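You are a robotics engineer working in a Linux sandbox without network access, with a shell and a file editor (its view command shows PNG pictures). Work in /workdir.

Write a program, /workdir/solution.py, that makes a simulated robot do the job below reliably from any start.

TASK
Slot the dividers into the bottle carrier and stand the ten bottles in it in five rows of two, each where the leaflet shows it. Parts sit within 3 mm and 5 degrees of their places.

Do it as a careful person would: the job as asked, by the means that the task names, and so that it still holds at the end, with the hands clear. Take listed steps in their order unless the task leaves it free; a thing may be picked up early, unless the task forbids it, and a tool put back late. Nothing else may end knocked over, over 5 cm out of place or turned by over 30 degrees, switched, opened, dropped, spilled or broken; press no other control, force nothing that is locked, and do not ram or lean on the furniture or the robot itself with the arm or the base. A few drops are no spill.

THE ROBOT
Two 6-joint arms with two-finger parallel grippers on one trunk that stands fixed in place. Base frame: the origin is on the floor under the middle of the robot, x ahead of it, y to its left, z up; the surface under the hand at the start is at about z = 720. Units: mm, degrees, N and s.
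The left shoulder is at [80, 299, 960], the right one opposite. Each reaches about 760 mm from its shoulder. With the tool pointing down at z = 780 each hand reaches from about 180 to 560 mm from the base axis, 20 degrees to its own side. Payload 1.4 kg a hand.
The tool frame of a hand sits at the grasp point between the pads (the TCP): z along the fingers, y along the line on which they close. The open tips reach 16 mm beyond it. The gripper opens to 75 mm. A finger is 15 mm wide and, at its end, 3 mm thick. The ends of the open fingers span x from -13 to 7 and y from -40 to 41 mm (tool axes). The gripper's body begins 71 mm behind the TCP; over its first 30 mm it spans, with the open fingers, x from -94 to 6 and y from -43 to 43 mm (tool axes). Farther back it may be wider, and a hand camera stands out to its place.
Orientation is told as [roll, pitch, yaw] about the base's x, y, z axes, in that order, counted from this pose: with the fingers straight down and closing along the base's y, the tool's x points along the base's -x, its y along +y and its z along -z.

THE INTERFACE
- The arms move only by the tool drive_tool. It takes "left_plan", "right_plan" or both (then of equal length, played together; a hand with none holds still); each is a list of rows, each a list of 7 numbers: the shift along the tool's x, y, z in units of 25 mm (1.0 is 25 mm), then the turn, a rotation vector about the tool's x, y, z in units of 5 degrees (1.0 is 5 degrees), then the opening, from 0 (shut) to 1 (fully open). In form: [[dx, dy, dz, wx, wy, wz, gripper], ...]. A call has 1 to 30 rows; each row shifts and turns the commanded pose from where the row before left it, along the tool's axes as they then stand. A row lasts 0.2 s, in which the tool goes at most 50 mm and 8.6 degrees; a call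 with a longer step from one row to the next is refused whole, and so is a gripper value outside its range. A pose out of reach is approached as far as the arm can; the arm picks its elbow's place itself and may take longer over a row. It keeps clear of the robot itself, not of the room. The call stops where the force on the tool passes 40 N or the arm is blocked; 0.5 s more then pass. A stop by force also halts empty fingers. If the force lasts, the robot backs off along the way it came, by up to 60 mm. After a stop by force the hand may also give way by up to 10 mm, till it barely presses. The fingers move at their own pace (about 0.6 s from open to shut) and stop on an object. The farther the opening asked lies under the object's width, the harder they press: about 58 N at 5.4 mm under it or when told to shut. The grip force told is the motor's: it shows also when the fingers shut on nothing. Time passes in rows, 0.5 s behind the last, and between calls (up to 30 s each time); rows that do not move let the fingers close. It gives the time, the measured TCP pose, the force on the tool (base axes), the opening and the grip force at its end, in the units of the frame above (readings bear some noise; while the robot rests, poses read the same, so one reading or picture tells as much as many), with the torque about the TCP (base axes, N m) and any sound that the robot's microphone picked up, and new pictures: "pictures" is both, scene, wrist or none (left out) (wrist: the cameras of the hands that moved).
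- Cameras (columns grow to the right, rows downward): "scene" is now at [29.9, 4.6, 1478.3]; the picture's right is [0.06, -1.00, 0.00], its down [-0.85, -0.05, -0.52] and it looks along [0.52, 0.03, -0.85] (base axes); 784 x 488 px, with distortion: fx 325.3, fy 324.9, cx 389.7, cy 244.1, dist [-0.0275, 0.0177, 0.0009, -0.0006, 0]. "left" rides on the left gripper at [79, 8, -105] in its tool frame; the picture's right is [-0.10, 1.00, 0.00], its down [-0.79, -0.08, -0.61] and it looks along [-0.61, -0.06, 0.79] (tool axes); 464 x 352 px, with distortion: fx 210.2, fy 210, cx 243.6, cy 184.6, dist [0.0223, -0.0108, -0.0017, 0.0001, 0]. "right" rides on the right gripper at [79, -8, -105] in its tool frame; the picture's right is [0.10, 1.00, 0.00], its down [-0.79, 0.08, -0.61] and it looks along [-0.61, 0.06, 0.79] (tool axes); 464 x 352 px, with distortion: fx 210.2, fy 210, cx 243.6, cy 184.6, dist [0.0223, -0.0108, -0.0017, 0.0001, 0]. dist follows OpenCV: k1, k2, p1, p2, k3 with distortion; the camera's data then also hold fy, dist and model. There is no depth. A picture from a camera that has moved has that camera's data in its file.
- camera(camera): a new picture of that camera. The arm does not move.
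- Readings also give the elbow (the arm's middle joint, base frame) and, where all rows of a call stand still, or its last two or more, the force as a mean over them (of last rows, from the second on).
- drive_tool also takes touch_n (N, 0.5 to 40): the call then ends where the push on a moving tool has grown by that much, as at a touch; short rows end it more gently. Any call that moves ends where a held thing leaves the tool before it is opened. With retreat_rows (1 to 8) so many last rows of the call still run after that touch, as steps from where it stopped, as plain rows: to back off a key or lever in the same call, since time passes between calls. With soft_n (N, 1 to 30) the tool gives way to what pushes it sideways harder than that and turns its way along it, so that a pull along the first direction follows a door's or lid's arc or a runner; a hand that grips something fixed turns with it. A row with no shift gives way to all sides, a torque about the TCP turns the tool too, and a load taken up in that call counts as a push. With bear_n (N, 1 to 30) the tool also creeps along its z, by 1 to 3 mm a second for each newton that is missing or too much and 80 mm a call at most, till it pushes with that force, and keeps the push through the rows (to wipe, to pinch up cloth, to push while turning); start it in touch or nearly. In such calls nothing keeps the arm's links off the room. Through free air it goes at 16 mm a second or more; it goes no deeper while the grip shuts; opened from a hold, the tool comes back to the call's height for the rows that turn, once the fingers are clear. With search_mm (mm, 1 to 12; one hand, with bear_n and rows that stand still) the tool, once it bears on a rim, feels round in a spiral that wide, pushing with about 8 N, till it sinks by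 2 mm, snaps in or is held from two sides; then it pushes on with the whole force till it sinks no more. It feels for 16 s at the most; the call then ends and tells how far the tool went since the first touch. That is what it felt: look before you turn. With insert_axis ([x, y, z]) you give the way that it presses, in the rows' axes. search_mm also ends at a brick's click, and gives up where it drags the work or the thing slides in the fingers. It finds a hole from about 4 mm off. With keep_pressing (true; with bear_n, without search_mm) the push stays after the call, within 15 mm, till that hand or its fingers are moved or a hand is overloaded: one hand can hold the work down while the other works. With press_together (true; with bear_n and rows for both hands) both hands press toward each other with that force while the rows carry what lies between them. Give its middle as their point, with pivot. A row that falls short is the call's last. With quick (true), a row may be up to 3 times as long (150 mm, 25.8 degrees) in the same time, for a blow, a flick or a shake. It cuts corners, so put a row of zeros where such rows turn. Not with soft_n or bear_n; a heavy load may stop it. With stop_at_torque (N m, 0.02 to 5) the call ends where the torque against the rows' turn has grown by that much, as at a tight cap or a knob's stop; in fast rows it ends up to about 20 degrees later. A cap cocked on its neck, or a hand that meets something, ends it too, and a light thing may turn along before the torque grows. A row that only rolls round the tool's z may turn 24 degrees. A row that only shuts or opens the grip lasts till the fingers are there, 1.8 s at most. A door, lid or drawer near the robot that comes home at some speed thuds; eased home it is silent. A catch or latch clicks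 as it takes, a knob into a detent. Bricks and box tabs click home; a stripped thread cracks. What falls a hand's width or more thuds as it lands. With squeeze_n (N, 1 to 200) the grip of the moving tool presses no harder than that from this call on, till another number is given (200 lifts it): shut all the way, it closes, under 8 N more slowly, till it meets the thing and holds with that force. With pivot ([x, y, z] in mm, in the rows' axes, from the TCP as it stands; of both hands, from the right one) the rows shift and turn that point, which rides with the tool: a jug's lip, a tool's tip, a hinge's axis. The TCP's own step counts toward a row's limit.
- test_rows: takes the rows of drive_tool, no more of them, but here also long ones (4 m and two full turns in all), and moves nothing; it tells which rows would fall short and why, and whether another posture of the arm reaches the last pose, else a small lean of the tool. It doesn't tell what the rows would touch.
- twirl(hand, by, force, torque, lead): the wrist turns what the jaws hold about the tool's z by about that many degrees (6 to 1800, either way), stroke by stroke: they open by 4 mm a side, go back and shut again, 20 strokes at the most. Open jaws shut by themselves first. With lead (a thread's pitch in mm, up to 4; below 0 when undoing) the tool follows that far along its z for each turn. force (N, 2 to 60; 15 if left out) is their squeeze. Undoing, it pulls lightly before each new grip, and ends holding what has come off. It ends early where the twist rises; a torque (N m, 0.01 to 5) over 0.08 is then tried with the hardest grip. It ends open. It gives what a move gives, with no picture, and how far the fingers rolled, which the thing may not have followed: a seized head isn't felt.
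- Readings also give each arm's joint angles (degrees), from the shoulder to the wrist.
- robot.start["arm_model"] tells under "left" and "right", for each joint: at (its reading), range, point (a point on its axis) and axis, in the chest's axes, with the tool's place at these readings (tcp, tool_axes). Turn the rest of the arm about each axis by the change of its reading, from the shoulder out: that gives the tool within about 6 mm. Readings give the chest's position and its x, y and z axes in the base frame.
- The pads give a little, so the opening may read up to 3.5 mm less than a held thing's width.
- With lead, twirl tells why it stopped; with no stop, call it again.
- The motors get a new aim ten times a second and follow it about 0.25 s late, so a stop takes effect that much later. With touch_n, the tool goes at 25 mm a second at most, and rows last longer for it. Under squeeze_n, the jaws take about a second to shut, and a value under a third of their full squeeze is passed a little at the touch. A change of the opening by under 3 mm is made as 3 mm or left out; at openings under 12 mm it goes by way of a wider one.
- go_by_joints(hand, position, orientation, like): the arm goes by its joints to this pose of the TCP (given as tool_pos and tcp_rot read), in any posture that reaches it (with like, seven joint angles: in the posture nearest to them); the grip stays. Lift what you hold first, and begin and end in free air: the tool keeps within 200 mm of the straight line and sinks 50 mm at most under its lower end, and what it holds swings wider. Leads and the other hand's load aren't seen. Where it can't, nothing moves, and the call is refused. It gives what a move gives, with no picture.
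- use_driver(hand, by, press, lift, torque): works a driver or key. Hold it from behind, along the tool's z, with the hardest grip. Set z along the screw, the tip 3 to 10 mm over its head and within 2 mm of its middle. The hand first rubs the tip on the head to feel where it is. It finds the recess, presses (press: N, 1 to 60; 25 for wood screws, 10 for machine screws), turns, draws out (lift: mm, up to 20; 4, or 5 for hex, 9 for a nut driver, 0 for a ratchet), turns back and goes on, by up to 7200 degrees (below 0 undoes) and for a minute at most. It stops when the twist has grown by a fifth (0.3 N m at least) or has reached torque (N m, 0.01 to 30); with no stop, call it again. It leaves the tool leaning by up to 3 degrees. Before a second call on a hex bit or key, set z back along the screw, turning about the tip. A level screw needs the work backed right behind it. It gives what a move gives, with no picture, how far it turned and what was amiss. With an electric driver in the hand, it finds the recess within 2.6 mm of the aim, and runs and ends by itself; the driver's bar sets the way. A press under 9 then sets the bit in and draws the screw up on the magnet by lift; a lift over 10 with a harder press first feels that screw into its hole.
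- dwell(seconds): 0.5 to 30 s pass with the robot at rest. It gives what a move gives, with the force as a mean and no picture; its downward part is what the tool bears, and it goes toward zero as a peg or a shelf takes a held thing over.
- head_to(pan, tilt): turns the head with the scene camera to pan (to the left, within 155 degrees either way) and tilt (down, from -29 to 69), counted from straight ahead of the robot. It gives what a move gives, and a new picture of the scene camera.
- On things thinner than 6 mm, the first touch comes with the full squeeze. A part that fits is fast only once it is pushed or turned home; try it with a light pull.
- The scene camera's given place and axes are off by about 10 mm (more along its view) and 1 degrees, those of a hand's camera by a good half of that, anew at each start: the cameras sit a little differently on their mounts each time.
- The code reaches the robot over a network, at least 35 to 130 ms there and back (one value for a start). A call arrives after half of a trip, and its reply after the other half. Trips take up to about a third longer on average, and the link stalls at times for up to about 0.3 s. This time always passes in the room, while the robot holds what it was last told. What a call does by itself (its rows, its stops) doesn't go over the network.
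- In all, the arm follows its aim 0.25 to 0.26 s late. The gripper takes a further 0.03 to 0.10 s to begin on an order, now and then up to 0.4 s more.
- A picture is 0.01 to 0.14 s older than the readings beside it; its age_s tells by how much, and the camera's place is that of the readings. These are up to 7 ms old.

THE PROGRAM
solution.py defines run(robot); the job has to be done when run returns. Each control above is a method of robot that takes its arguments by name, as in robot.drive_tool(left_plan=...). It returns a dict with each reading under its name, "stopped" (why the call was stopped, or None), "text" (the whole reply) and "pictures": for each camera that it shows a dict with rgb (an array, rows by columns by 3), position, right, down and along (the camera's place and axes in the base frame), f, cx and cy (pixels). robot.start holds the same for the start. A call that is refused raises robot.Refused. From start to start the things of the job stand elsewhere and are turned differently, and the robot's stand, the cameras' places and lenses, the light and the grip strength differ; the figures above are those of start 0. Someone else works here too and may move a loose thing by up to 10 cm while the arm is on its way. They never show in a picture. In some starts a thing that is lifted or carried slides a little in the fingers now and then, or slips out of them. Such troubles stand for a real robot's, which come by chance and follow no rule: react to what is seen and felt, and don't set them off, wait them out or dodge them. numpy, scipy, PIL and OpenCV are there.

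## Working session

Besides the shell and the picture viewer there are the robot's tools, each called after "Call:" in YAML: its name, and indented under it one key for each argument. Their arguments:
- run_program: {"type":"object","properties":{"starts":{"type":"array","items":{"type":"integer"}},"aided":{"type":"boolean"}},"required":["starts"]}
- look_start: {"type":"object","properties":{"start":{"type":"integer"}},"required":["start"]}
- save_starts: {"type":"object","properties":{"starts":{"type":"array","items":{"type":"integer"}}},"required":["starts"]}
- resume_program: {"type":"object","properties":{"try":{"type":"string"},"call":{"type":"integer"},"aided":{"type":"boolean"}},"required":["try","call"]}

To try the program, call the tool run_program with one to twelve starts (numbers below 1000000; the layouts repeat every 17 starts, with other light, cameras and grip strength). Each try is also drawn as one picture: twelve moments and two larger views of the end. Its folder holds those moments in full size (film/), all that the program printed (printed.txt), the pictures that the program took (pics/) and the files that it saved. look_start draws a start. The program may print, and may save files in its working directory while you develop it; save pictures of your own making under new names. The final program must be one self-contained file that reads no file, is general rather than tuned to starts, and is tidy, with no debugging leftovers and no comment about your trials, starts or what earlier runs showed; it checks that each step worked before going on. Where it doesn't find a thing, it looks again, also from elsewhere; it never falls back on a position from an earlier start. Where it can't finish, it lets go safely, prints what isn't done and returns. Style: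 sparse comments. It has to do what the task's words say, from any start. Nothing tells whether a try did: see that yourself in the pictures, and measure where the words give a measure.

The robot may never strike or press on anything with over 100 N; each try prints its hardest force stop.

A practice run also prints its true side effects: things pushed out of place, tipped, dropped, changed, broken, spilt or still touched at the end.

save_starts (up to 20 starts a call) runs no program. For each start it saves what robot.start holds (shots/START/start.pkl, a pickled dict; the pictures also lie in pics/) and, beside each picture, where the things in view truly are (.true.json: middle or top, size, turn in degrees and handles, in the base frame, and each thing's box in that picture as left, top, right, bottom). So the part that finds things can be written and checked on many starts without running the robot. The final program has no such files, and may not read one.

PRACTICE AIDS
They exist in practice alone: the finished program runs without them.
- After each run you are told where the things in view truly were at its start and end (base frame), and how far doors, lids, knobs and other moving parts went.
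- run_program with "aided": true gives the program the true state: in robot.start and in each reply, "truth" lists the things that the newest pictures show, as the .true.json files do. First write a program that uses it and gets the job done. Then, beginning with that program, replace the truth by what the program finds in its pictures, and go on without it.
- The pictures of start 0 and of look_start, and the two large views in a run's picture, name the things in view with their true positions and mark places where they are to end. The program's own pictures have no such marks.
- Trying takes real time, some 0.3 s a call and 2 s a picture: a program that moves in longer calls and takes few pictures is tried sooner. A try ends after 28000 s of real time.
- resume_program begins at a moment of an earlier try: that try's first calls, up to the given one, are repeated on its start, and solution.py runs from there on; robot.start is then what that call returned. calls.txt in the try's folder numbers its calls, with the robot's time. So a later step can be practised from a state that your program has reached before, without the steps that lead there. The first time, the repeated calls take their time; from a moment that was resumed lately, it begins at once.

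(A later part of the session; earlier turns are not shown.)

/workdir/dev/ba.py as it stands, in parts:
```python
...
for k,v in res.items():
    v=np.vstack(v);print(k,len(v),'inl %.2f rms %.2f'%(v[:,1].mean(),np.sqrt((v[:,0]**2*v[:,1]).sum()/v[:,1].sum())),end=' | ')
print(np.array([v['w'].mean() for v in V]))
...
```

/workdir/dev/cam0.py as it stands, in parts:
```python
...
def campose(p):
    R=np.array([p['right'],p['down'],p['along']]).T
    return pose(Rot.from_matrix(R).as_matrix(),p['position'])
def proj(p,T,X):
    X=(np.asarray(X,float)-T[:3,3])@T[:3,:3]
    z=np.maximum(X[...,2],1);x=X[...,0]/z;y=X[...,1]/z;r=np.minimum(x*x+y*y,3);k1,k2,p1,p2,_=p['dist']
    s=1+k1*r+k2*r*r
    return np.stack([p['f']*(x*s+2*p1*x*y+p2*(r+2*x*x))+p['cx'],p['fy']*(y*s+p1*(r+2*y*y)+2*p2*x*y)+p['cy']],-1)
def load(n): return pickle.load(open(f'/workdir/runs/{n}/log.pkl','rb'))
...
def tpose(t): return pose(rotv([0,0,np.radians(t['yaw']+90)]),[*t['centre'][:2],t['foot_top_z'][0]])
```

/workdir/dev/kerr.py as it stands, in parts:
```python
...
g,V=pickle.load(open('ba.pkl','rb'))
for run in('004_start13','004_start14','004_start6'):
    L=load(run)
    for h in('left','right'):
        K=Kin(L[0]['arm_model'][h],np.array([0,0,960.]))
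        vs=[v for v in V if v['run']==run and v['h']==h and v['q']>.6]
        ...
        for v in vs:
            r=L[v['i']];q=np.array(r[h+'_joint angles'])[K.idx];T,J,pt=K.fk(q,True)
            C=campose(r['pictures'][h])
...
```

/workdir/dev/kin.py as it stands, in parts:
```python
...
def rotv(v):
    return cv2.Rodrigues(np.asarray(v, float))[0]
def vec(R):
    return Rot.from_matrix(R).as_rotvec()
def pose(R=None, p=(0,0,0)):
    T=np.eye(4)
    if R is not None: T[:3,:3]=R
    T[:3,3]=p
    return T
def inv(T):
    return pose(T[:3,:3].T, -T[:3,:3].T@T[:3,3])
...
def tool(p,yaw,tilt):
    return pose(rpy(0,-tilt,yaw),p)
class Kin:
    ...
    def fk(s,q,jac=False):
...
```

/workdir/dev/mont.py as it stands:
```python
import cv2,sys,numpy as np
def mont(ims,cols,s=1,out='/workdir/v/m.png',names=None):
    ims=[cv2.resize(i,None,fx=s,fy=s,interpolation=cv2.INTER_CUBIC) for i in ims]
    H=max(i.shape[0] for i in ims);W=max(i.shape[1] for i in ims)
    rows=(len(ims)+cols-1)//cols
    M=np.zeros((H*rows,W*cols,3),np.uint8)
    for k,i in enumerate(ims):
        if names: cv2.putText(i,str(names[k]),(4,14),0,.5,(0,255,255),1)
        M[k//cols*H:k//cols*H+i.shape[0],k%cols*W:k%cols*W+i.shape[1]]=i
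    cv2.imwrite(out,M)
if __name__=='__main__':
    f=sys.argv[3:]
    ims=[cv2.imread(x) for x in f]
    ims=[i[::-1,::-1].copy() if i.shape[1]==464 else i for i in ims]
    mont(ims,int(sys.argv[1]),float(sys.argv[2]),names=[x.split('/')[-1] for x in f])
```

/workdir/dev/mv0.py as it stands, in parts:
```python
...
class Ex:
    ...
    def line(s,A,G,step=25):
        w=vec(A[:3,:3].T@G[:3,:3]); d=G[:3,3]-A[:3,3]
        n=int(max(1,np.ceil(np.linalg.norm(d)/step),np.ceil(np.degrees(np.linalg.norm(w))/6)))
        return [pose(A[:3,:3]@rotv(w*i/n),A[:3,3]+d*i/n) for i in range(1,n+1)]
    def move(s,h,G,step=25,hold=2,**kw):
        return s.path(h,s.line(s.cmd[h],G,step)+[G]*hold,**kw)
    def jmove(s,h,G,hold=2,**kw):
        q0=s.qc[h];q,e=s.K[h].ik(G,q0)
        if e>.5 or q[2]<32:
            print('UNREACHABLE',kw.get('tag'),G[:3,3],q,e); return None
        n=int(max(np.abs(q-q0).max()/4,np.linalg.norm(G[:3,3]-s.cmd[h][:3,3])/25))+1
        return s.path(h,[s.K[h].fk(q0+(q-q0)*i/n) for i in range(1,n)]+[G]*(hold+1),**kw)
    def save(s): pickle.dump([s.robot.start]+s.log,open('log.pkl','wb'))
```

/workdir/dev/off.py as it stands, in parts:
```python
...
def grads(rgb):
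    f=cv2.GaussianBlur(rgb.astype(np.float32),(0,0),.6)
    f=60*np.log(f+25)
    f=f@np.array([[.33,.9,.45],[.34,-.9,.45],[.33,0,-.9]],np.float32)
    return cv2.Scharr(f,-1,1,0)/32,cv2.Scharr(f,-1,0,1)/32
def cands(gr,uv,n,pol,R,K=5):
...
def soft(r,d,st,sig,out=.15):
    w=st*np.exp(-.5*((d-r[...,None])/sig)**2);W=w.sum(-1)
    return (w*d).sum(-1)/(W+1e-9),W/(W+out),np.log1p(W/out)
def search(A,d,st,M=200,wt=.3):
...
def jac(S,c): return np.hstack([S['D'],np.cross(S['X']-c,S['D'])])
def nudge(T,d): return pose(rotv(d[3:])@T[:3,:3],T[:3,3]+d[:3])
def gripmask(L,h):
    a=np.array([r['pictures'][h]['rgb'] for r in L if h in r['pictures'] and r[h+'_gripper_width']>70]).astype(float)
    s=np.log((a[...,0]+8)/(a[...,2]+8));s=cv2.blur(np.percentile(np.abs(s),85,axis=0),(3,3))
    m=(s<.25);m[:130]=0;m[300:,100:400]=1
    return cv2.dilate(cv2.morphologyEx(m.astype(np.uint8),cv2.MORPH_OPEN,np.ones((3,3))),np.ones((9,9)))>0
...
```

```bash
cd /workdir/dev; cat > ex3.py <<'E'
import sys
def run(robot):
    sys.stdout=open('out.txt','w')
    E=Ex(robot)
    for h,sg in (('left',1),('right',-1)):
        E.jmove(h,tool([330,sg*300,1000],0,0),tag='up')
    for h,sg,o in (('left',1,'right'),('right',-1,'left')):
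        E.jmove(h,tool([560,sg*450,1050],sg*10,45),tag='up')
        for w in (1,.75,.5,.25,0):
            E.g[h]=w
            E.move(h,E.cmd[h],tag=f'w{w}',hold=4,pics='wrist')
        E.g[h]=1
        E.jmove(h,tool([330,sg*300,1000],0,0),tag='up')
    for h,sg,o in (('left',1,'right'),):
        E.g[o]=1
        E.jmove(h,tool([330,sg*60,820],0,0),tag='hand')
        E.jmove(o,tool([330,-sg*150,1000],sg*90,30),tag='hand')
        E.jmove(o,tool([330,-sg*90,960],sg*90,40),tag='hand',pics='both')
        E.g[h]=0
        E.jmove(h,tool([330,sg*20,820],0,0),tag='hand',pics='wrist')
        E.move(o,E.cmd[o],tag='hand',pics='both')
    E.save(); sys.stdout.flush()
E
cat kin.py mv0.py ex3.py > ../solution.py
```

```text
(no output)
```

Call:
run_program:
  starts: [2,5]
  aided: true

```text
start 2: the program ran to its end; ended at 49 s after 21 calls; force stops 0; side effects: none; picture: runs/005_start2/film.png
truly, at the start (base frame, mm): bottle carrier middle [549.0, -10.0, 771.0], turned -99.0 degrees; divider middle [547.0, 412.0, 760.0], turned -86.0 degrees; divider middle [551.0, 362.0, 760.0], turned -86.0 degrees; divider middle [555.0, 312.0, 760.0], turned -86.0 degrees; divider middle [559.0, 262.0, 760.0], turned -86.0 degrees; small black sports bottle middle [398.0, -381.0, 801.0], turned 0.0 degrees; small pink bottle middle [430.0, 328.0, 792.0], turned 41.0 degrees; small green bottle middle [571.0, -251.0, 798.0], turned 74.0 degrees; small blue bottle middle [399.0, -291.0, 793.0], turned 111.0 degrees; coral pocket flask middle [437.0, 242.0, 800.0], turned 152.0 degrees; small lilac bottle middle [570.0, -423.0, 798.0], turned -175.0 degrees; purple pocket flask middle [485.0, -251.0, 800.0], turned -138.0 degrees; small white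 bottle middle [424.0, 414.0, 799.0], turned -97.0 degrees; small yellow bottle middle [484.0, -423.0, 785.0], turned -64.0 degrees; small grey bottle middle [540.0, -337.0, 787.0], turned -27.0 degrees; small bottle tray middle [485.0, -337.0, 726.0], turned -90.0 degrees
truly, at the end (base frame, mm): bottle carrier middle [549.0, -10.0, 771.0], turned -99.0 degrees; divider middle [547.0, 412.0, 760.0], turned -86.0 degrees; divider middle [551.0, 362.0, 760.0], turned -86.0 degrees; divider middle [555.0, 312.0, 760.0], turned -86.0 degrees; divider middle [559.0, 262.0, 760.0], turned -86.0 degrees; small black sports bottle middle [398.0, -381.0, 801.0], turned 0.0 degrees; small green bottle middle [571.0, -251.0, 798.0], turned 74.0 degrees; small blue bottle middle [399.0, -291.0, 793.0], turned 111.0 degrees; coral pocket flask middle [437.0, 242.0, 800.0], turned 152.0 degrees; small lilac bottle middle [570.0, -423.0, 798.0], turned -175.0 degrees; purple pocket flask middle [485.0, -251.0, 800.0], turned -138.0 degrees; small yellow bottle middle [484.0, -423.0, 785.0], turned -64.0 degrees; small grey bottle middle [540.0, -337.0, 787.0], turned -27.0 degrees; small bottle tray middle [485.0, -337.0, 726.0], turned -90.0 degrees; divider tray middle [518.0, 334.0, 732.0], turned -86.0 degrees

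start 5: the program ran to its end; ended at 48 s after 21 calls; force stops 0; side effects: none; picture: runs/005_start5/film.png
truly, at the start (base frame, mm): bottle carrier middle [575.0, -2.0, 771.0], turned -94.0 degrees; divider middle [533.0, 400.0, 760.0], turned -84.0 degrees; divider middle [538.0, 350.0, 760.0], turned -84.0 degrees; divider middle [543.0, 300.0, 760.0], turned -84.0 degrees; divider middle [548.0, 250.0, 760.0], turned -84.0 degrees; small black sports bottle middle [399.0, -360.0, 801.0], turned 0.0 degrees; small pink bottle middle [418.0, 313.0, 792.0], turned 43.0 degrees; small green bottle middle [571.0, -229.0, 798.0], turned 74.0 degrees; small blue bottle middle [399.0, -270.0, 793.0], turned 111.0 degrees; coral pocket flask middle [427.0, 227.0, 800.0], turned 154.0 degrees; small lilac bottle middle [571.0, -401.0, 798.0], turned -175.0 degrees; purple pocket flask middle [485.0, -229.0, 800.0], turned -138.0 degrees; small white bottle middle [410.0, 398.0, 799.0], turned -95.0 degrees; small yellow bottle middle [485.0, -401.0, 785.0], turned -64.0 degrees; small grey bottle middle [540.0, -315.0, 787.0], turned -27.0 degrees; small bottle tray middle [485.0, -315.0, 726.0], turned -90.0 degrees
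truly, at the end (base frame, mm): bottle carrier middle [575.0, -2.0, 771.0], turned -94.0 degrees; divider middle [538.0, 350.0, 760.0], turned -84.0 degrees; divider middle [543.0, 300.0, 760.0], turned -84.0 degrees; divider middle [548.0, 250.0, 760.0], turned -84.0 degrees; small black sports bottle middle [399.0, -360.0, 801.0], turned 0.0 degrees; small pink bottle middle [418.0, 313.0, 792.0], turned 43.0 degrees; small green bottle middle [571.0, -229.0, 798.0], turned 74.0 degrees; small blue bottle middle [399.0, -270.0, 793.0], turned 111.0 degrees; coral pocket flask middle [427.0, 227.0, 800.0], turned 154.0 degrees; small lilac bottle middle [571.0, -401.0, 798.0], turned -175.0 degrees; purple pocket flask middle [485.0, -229.0, 800.0], turned -138.0 degrees; small white bottle middle [410.0, 398.0, 799.0], turned -95.0 degrees; small yellow bottle middle [485.0, -401.0, 785.0], turned -64.0 degrees; small grey bottle middle [540.0, -315.0, 787.0], turned -27.0 degrees; divider tray middle [506.0, 322.0, 732.0], turned -84.0 degrees; small bottle tray middle [485.0, -315.0, 726.0], turned -90.0 degrees
```

```bash
cd /workdir/dev; python3 - <<'E'
from cam0 import *
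L=load('005_start2')
def br(im): return np.clip((im[:,:,::-1]/170.)**.6*255,0,255).astype(np.uint8)
ims=[br(r['pictures']['left']['rgb'][122:,64:]) for r in L if r.get('tag') in('w1','w0') and 'left' in r['pictures']]
mont(ims,1,4)
ims=[]
for L in (L,load('005_start5')):
    ims+=[br(r['pictures']['right']['rgb'][::-1,::-1][:,50:400]) for r in L if r.get('tag')=='hand' and 'right' in r['pictures']]
mont(ims,2,2,out='../v/a.png')
E
```

```text
(no output)
```

View /workdir/v/m.png

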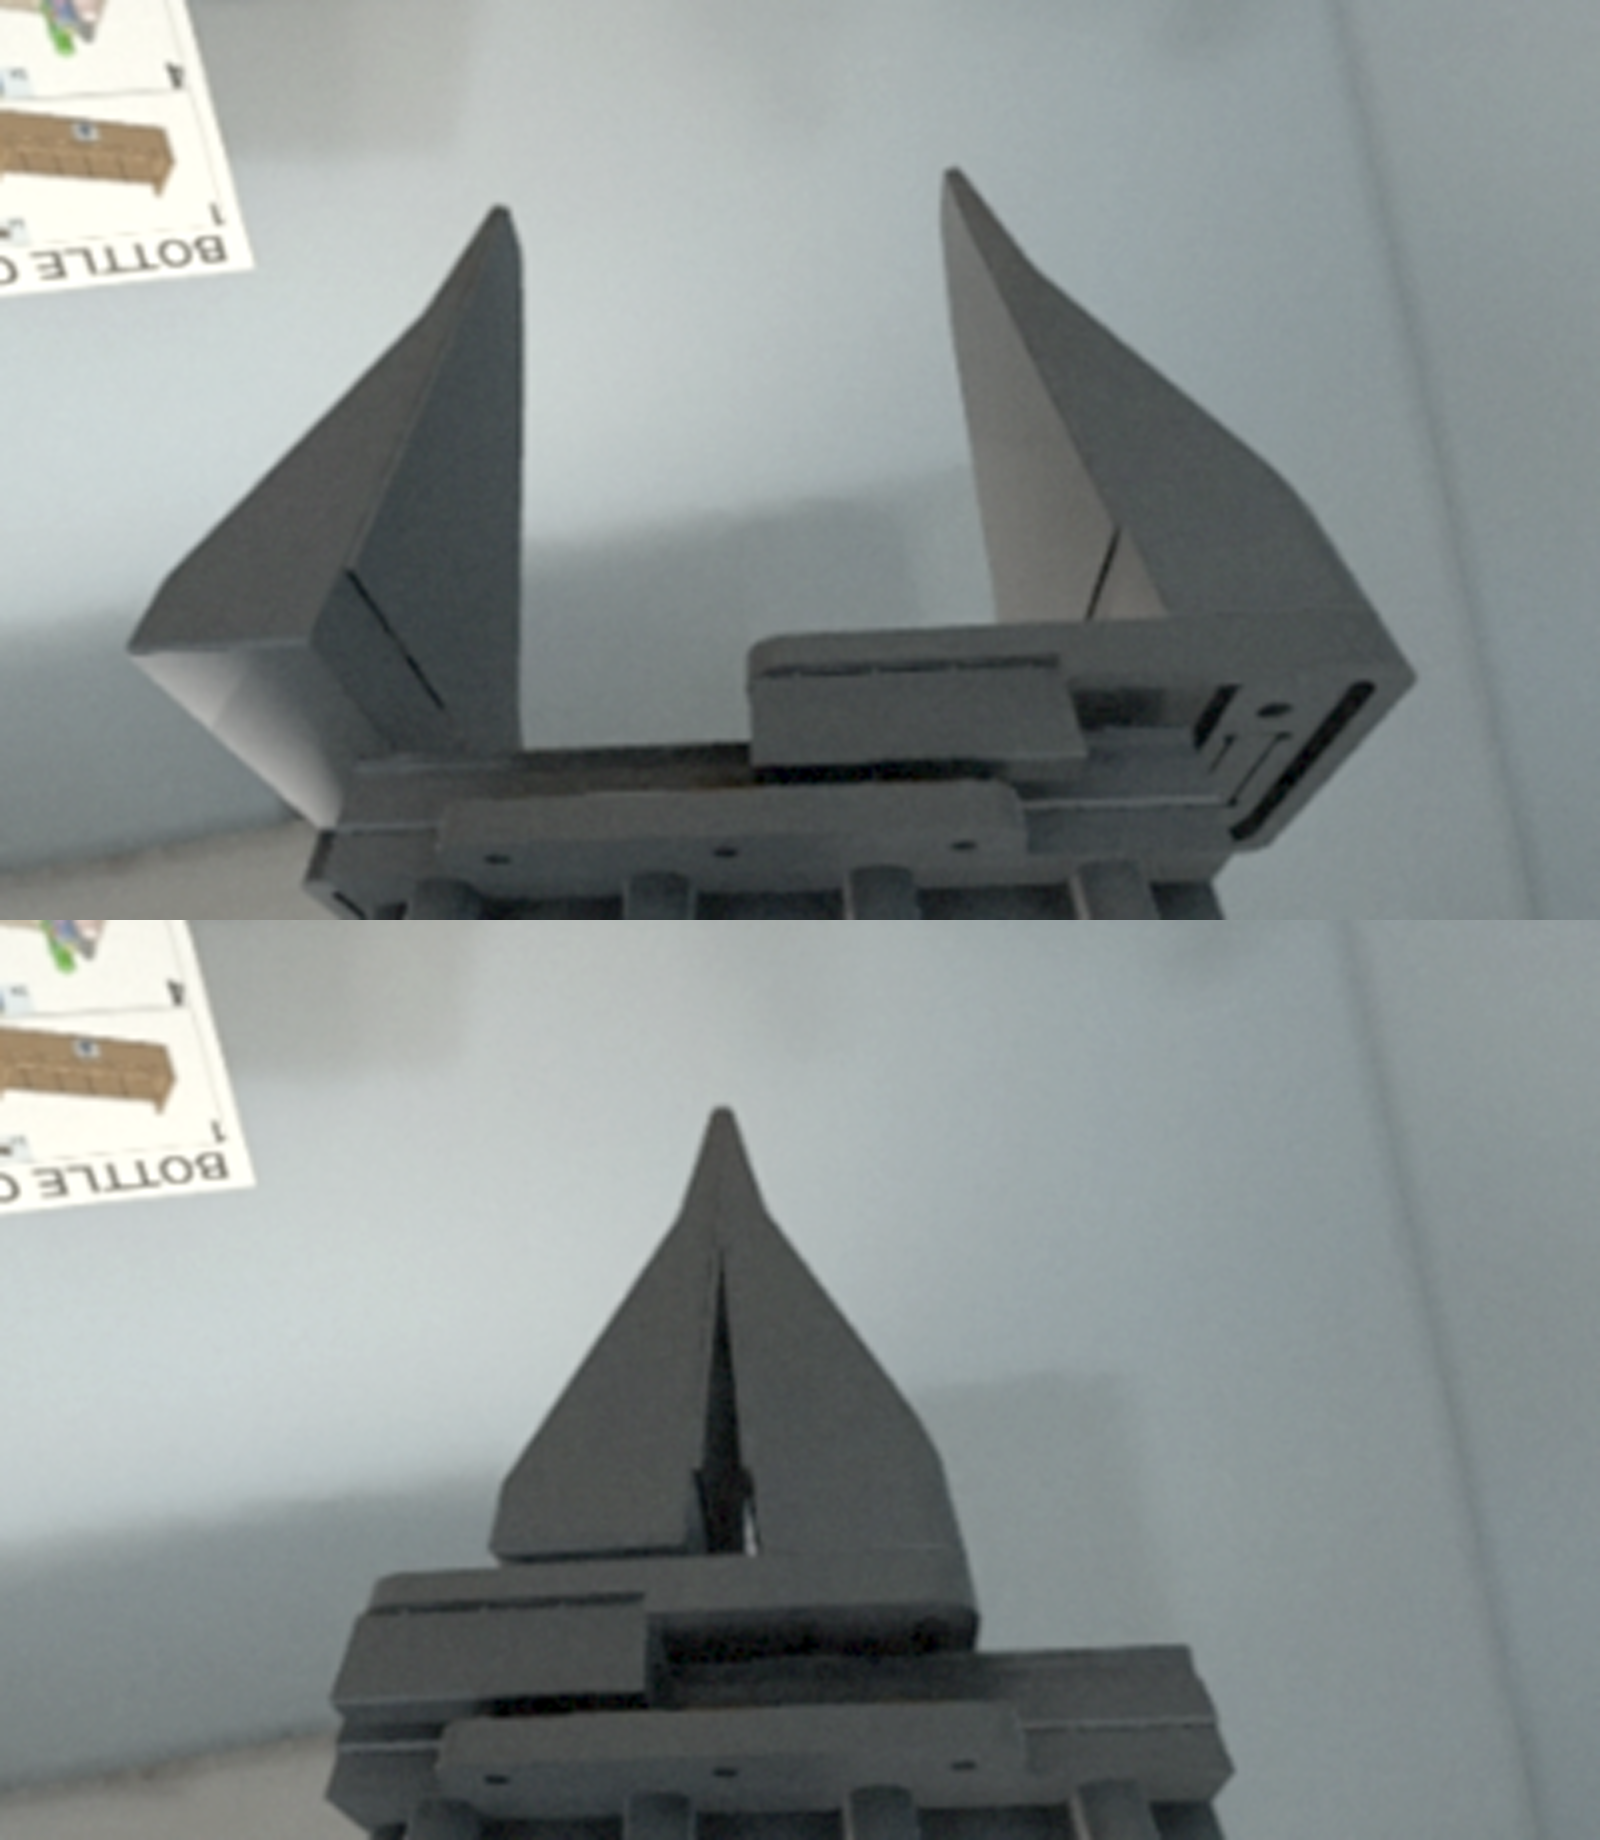

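View /workdir/v/a.png

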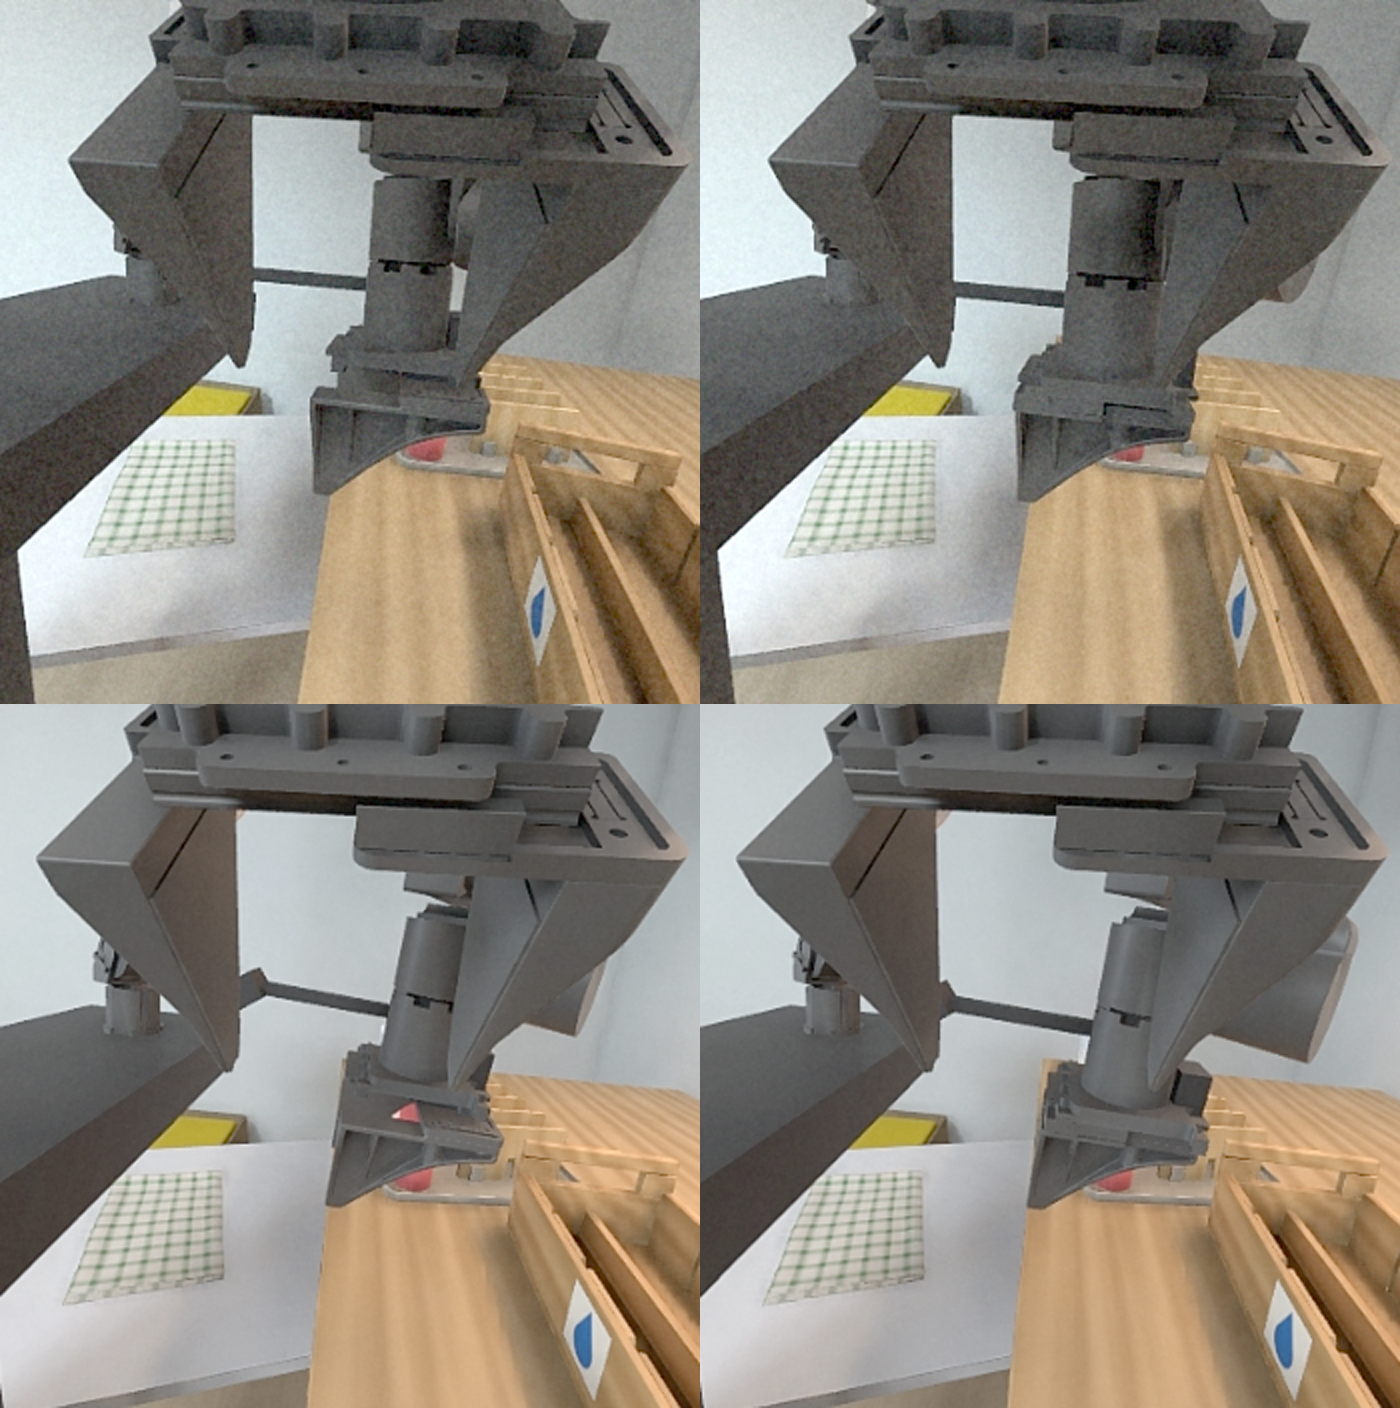

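```bash
cd /workdir/dev; cat > grip.py <<'E'
from off import *
from scipy.optimize import least_squares
L=load('005_start2');p=[r for r in L if r.get('tag')=='w1'][0]['pictures']['left']
HE={'left':pose(rotv(np.radians([-28.43,-31.39,91.75])),[79.2,7.8,-105.4]),'right':pose(rotv(np.radians([-30.57,-27.75,81.1])),[79.2,-7.8,-104.35])}
def px(u): return (np.array(u)+.5)/4-.5+[64,122]
def tri(a,b,s):
    f=lambda X:np.r_[proj(p,HE['left'],X+[0,s*37.5,0])-px(a),proj(p,HE['left'],X)-px(b)]
    return least_squares(f,[0,0,0]).x
def on(a,s,ax,val):
    f=lambda X:np.r_[proj(p,HE['left'],X+[0,s*37.5,0])-px(a),X[ax]-val]
    return least_squares(f,[0,0,0]).x
A=[tri(a,b,-1) for a,b in[((493,208),(712,190)),((425,315),(680,298)),((167,577),(503,562)),((128,648),(490,630))]]
B=[tri(a,b,1) for a,b in[((960,170),(732,190)),((1035,268),(766,292)),((1280,472),(918,497)),((1320,525),(940,545)),((1416,678),(980,698)),((765,637),(385,655))]]
print(np.array(A),np.array(B))
y0=(A[0][1]+B[0][1])/2
SEG=[(-1,A[0],A[1]),(-1,A[1],A[2]),(-1,A[2],A[3]),(-1,A[3],on((310,820),-1,2,A[3][2])),(-1,on((520,700),-1,1,y0-2),on((522,270),-1,1,y0)),
 (1,B[1],B[0]),(1,B[2],B[1]),(1,B[4],B[3]),(1,on((1275,840),1,2,B[4][2]),B[4]),(1,on((943,230),1,1,y0),on((995,610),1,1,y0+2)),(1,on((985,624),1,2,B[5][2]),B[5]),
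 (-1,on((521,250),-1,1,y0),on((509,208),-1,1,y0)),(1,on((946,170),1,1,y0),on((942,210),1,1,y0))]
side=np.array([s[0] for s in SEG]);P=np.array([[s[1],s[2]] for s in SEG]);P0=P.copy()
V=[];C={}
def addv(s,r):
    for h,p in r['pictures'].items():
        if h!='scene': V.append(dict(k=(s,h),p=p,w=r[h+'_gripper_width'],gr=grads(p['rgb'])));C[s,h]=HE[h]
for s in range(17): addv(s,pickle.load(open(f'../shots/{s}/start.pkl','rb')))
for s in(2,5):
    for r in load(f'005_start{s}'):
        if r.get('tag','').startswith('w'): addv(s,r)
for s in(13,6,14):
    for r in load(f'004_start{s}'):
        if r.get('tag','')[-2:] in('b1','b2','b5'): addv(s,r)
def samp(v):
    m=np.array([1,1 if v['k'][1]=='left' else -1,1]);T=C[v['k']];X=[];t=[];si=[];fr=[]
    for i,(s,(a,b)) in enumerate(zip(side,P)):
        if i in(3,4,8,9,10,11,12) and v['w']<50: continue
        n=int(min(20,max(3,np.linalg.norm(b-a)/2.5)));f=np.linspace(.1,.9,n)
        X.append((a+(b-a)*f[:,None]+[0,s*v['w']/2,0])*m);t+=[(b-a)*m]*n;si+=[i]*n;fr+=list(f)
    X=np.vstack(X);p=v['p'];uv=proj(p,T,X);t=proj(p,T,X+np.array(t)*1e-3)-uv;t/=np.linalg.norm(t,axis=1)[:,None];n=np.stack([t[:,1],-t[:,0]],1)
    D=np.stack([((proj(p,T,X+e*.01)-uv)*n).sum(1)*100 for e in np.eye(3)],1)
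    return dict(X=X,uv=uv,n=n,D=D,si=np.array(si),fr=np.array(fr),pol=-np.ones(len(X))*m[1],m=m)
sd=np.array([6,6,7,.01,.01,.01]);keys=list(C)
for it in range(16):
    if it in(0,1,6):
        for k in keys:
            v=[v for v in V if v['k']==k][0];S=samp(v);d,st=cands(v['gr'],S['uv'],S['n'],S['pol'],45 if it==0 else 15)
            C[k]=nudge(C[k],search(-jac(S,C[k][:3,3])*sd,d,st,400)*sd)
    n=6*len(P)+6*len(keys);H=np.zeros((n,n));b=np.zeros(n);R=[]
    for v in V:
        S=samp(v);d,st=cands(v['gr'],S['uv'],S['n'],S['pol'],6,3);m,w,_=soft(np.zeros(len(d)),d,st,max(.6,2-it*.15));v['S']=S;v['wt']=w
        J=np.zeros((len(m),n));o=6*len(P)+6*keys.index(v['k']);J[:,o:o+6]=-jac(S,C[v['k']][:3,3])
        for i in range(len(m)): J[i,6*S['si'][i]:6*S['si'][i]+6]=np.r_[S['D'][i]*S['m']*(1-S['fr'][i]),S['D'][i]*S['m']*S['fr'][i]]
        H+=J.T@(J*w[:,None]);b+=J.T@(w*m);R.append(np.c_[m,w,S['si']])
    dev=np.array([np.r_[C[k][:3,3]-HE[k[1]][:3,3],vec(C[k][:3,:3]@HE[k[1]][:3,:3].T)] for k in keys])
    pr=np.r_[np.ones(6*len(P))*.01,np.tile(1/sd**2,len(keys))];b-=pr*np.r_[np.zeros(6*len(P)),dev.ravel()]
    x=np.linalg.solve(H+np.diag(pr),b);P+=x[:6*len(P)].reshape(P.shape)
    for j,k in enumerate(keys): C[k]=nudge(C[k],x[6*len(P)+6*j:][:6])
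R=np.vstack(R)
for i in range(len(P)):
    r=R[R[:,2]==i];print(side[i],P[i].round(2).tolist(),'inl %.2f rms %.2f'%(r[:,1].mean(),np.sqrt((r[:,0]**2*r[:,1]).sum()/r[:,1].sum())))
dev[:,3:]*=57.3;print(dev.mean(0),dev.std(0),np.abs(dev).max(0));print([(k,dev[keys.index(k)].round(1).tolist()) for k in keys if k[0] in(13,14,6)])
print(np.array([v['wt'].mean() for v in V[:34]]))
pickle.dump(C,open('he.pkl','wb'))
E
python3 grip.py
```

```text
[[  1.47  -1.19  12.59]
 [  1.01  -5.67 -13.83]
 [  0.03 -23.45 -53.96]
 [  0.61 -22.92 -62.02]] [[  1.75   2.19  11.9 ]
 [  1.45   6.72 -14.18]
 [  0.94  21.62 -49.48]
 [  0.02  22.88 -55.06]
 [ -1.46  23.54 -69.63]
 [  0.29 -33.09 -63.99]]
-1 [[6.02, -2.66, 12.78], [6.11, -7.36, -13.61]] inl 0.85 rms 0.26
-1 [[6.54, -7.04, -13.27], [6.35, -24.19, -53.66]] inl 0.74 rms 0.30
-1 [[6.13, -24.42, -53.61], [4.58, -25.76, -61.58]] inl 0.59 rms 0.32
-1 [[0.62, -24.91, -61.11], [-45.72, -25.21, -60.82]] inl 0.72 rms 0.19
-1 [[-58.16, -3.26, -42.8], [-10.19, -0.12, 10.54]] inl 0.84 rms 0.25
1 [[5.95, 6.51, -14.25], [6.03, 1.74, 11.8]] inl 0.83 rms 0.27
1 [[5.93, 21.77, -49.63], [6.39, 6.58, -14.37]] inl 0.84 rms 0.27
1 [[3.49, 23.47, -70.18], [3.44, 23.53, -55.5]] inl 0.69 rms 0.31
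1 [[-40.31, 24.47, -67.6], [-1.45, 24.35, -67.75]] inl 0.85 rms 0.11
1 [[-8.55, -1.47, 10.35], [-51.39, 1.25, -36.75]] inl 0.81 rms 0.23
1 [[6.04, -12.42, -63.13], [6.11, -33.22, -63.2]] inl 0.85 rms 0.12
-1 [[-9.28, -0.76, 13.47], [-0.47, -0.6, 16.38]] inl 0.83 rms 0.32
1 [[0.65, -1.06, 15.28], [-8.08, -1.19, 10.96]] inl 0.79 rms 0.27
[ 0.    0.97 -0.    0.04  0.   -0.04] [4.14 3.4  3.93 0.32 0.41 0.28] [10.24  8.02  9.    0.91  0.8   0.63]
[((6, 'right'), [2.4, 5.9, -0.6, 0.0, 0.1, 0.2]), ((6, 'left'), [0.6, -1.0, 5.0, 0.2, 0.1, 0.0]), ((13, 'right'), [-8.0, 1.7, -1.6, 0.5, 0.2, -0.5]), ((13, 'left'), [-1.5, -0.9, -0.1, 0.2, 0.4, 0.3]), ((14, 'right'), [10.2, -0.4, -7.3, -0.4, -0.8, 0.1]), ((14, 'left'), [-0.8, 3.3, -9.0, 0.1, -0.5, -0.6])]
[0.8  0.78 0.78 0.82 0.8  0.85 0.82 0.8  0.78 0.82 0.8  0.81 0.83 0.83 0.76 0.79 0.77 0.72 0.78 0.82 0.8  0.76 0.84 0.82 0.83 0.78 0.79 0.84 0.8  0.78 0.85 0.81 0.78
 0.8 ]
```

```bash
cd /workdir/dev; cat > kcal.py <<'E'
from off import *
from scipy.optimize import least_squares
g,V=pickle.load(open('ba.pkl','rb'))
out=[]
for run in('004_start13','004_start14','004_start6'):
    L=load(run)
    for h in('left','right'):
        K=Kin(L[0]['arm_model'][h],np.array([0,0,960.]))
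        def pred(r,x):
            q=np.array(r[h+'_joint angles'])[K.idx];T=K.fk(q)
            return K.fk(q+x[:6])@nudge(inv(T)@campose(r['pictures'][h]),np.r_[x[6:9],np.radians(x[9:12])])
        vs=[v for v in V if v['run']==run and v['h']==h and v['q']>.6]
        def f(x):
            o=[]
            for v in vs:
                P=pred(L[v['i']],x);T=v['T'];o.append(np.r_[T[:3,3]-P[:3,3],3*np.degrees(vec(T[:3,:3]@P[:3,:3].T))])
            return np.r_[np.ravel(o),x/np.r_[[1.5]*6,[5]*3,[.5]*3]]
        x=least_squares(f,np.zeros(12),loss='soft_l1').x
        for i,r in enumerate(L):
            if h in r['pictures'] and r.get('tag','x')[0] in 'lr': out.append(dict(run=run,i=i,h=h,T=pred(r,x),tag=r['tag']))
pickle.dump(out,open('kcal.pkl','wb'))
L=load('004_start13');ims=[];nm=[]
pick=dict(black=['rightb5','rightb4'],pink=['leftb5'],green=['left7','left8'],blue=['rightb5','rightb6'],coral=['leftb6'],lilac=['rightb3'],purple=['rightb6'],white=['leftb5'],yellow=['rightb4'],grey=['rightb5'])
for t in L[0]['truth']:
    for k in pick:
        if k in t['name']:
            for tag in pick[k]:
                v=[v for v in out if v['run']=='004_start13' and v['tag']==tag][0];p=L[v['i']]['pictures'][v['h']]
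                c=tpose(t)[:3,3];d=c-v['T'][:3,3];e=np.array([d[1],-d[0],0]);e/=np.linalg.norm(e)
                u,z=np.meshgrid(np.arange(-35,35,.25),np.arange(170,-15,-.25))
                m=proj(p,v['T'],c+u[...,None]*e+z[...,None]*[0,0,1]).astype(np.float32)
                im=cv2.remap(p['rgb'][:,:,::-1].copy(),m,None,cv2.INTER_CUBIC);im=((im/255)**.7*255).astype(np.uint8)
                for zz in range(0,170,10):
                    y=(170-zz)*4;cv2.line(im,(0,y),(14,y),(0,255,255));cv2.line(im,(266,y),(280,y),(0,255,255));cv2.putText(im,str(zz),(0,y-2),0,.35,(0,255,255))
                ims.append(im);nm.append(k)
mont(ims,7,1,names=nm)
E
python3 kcal.py
```

```text
(no output)
```

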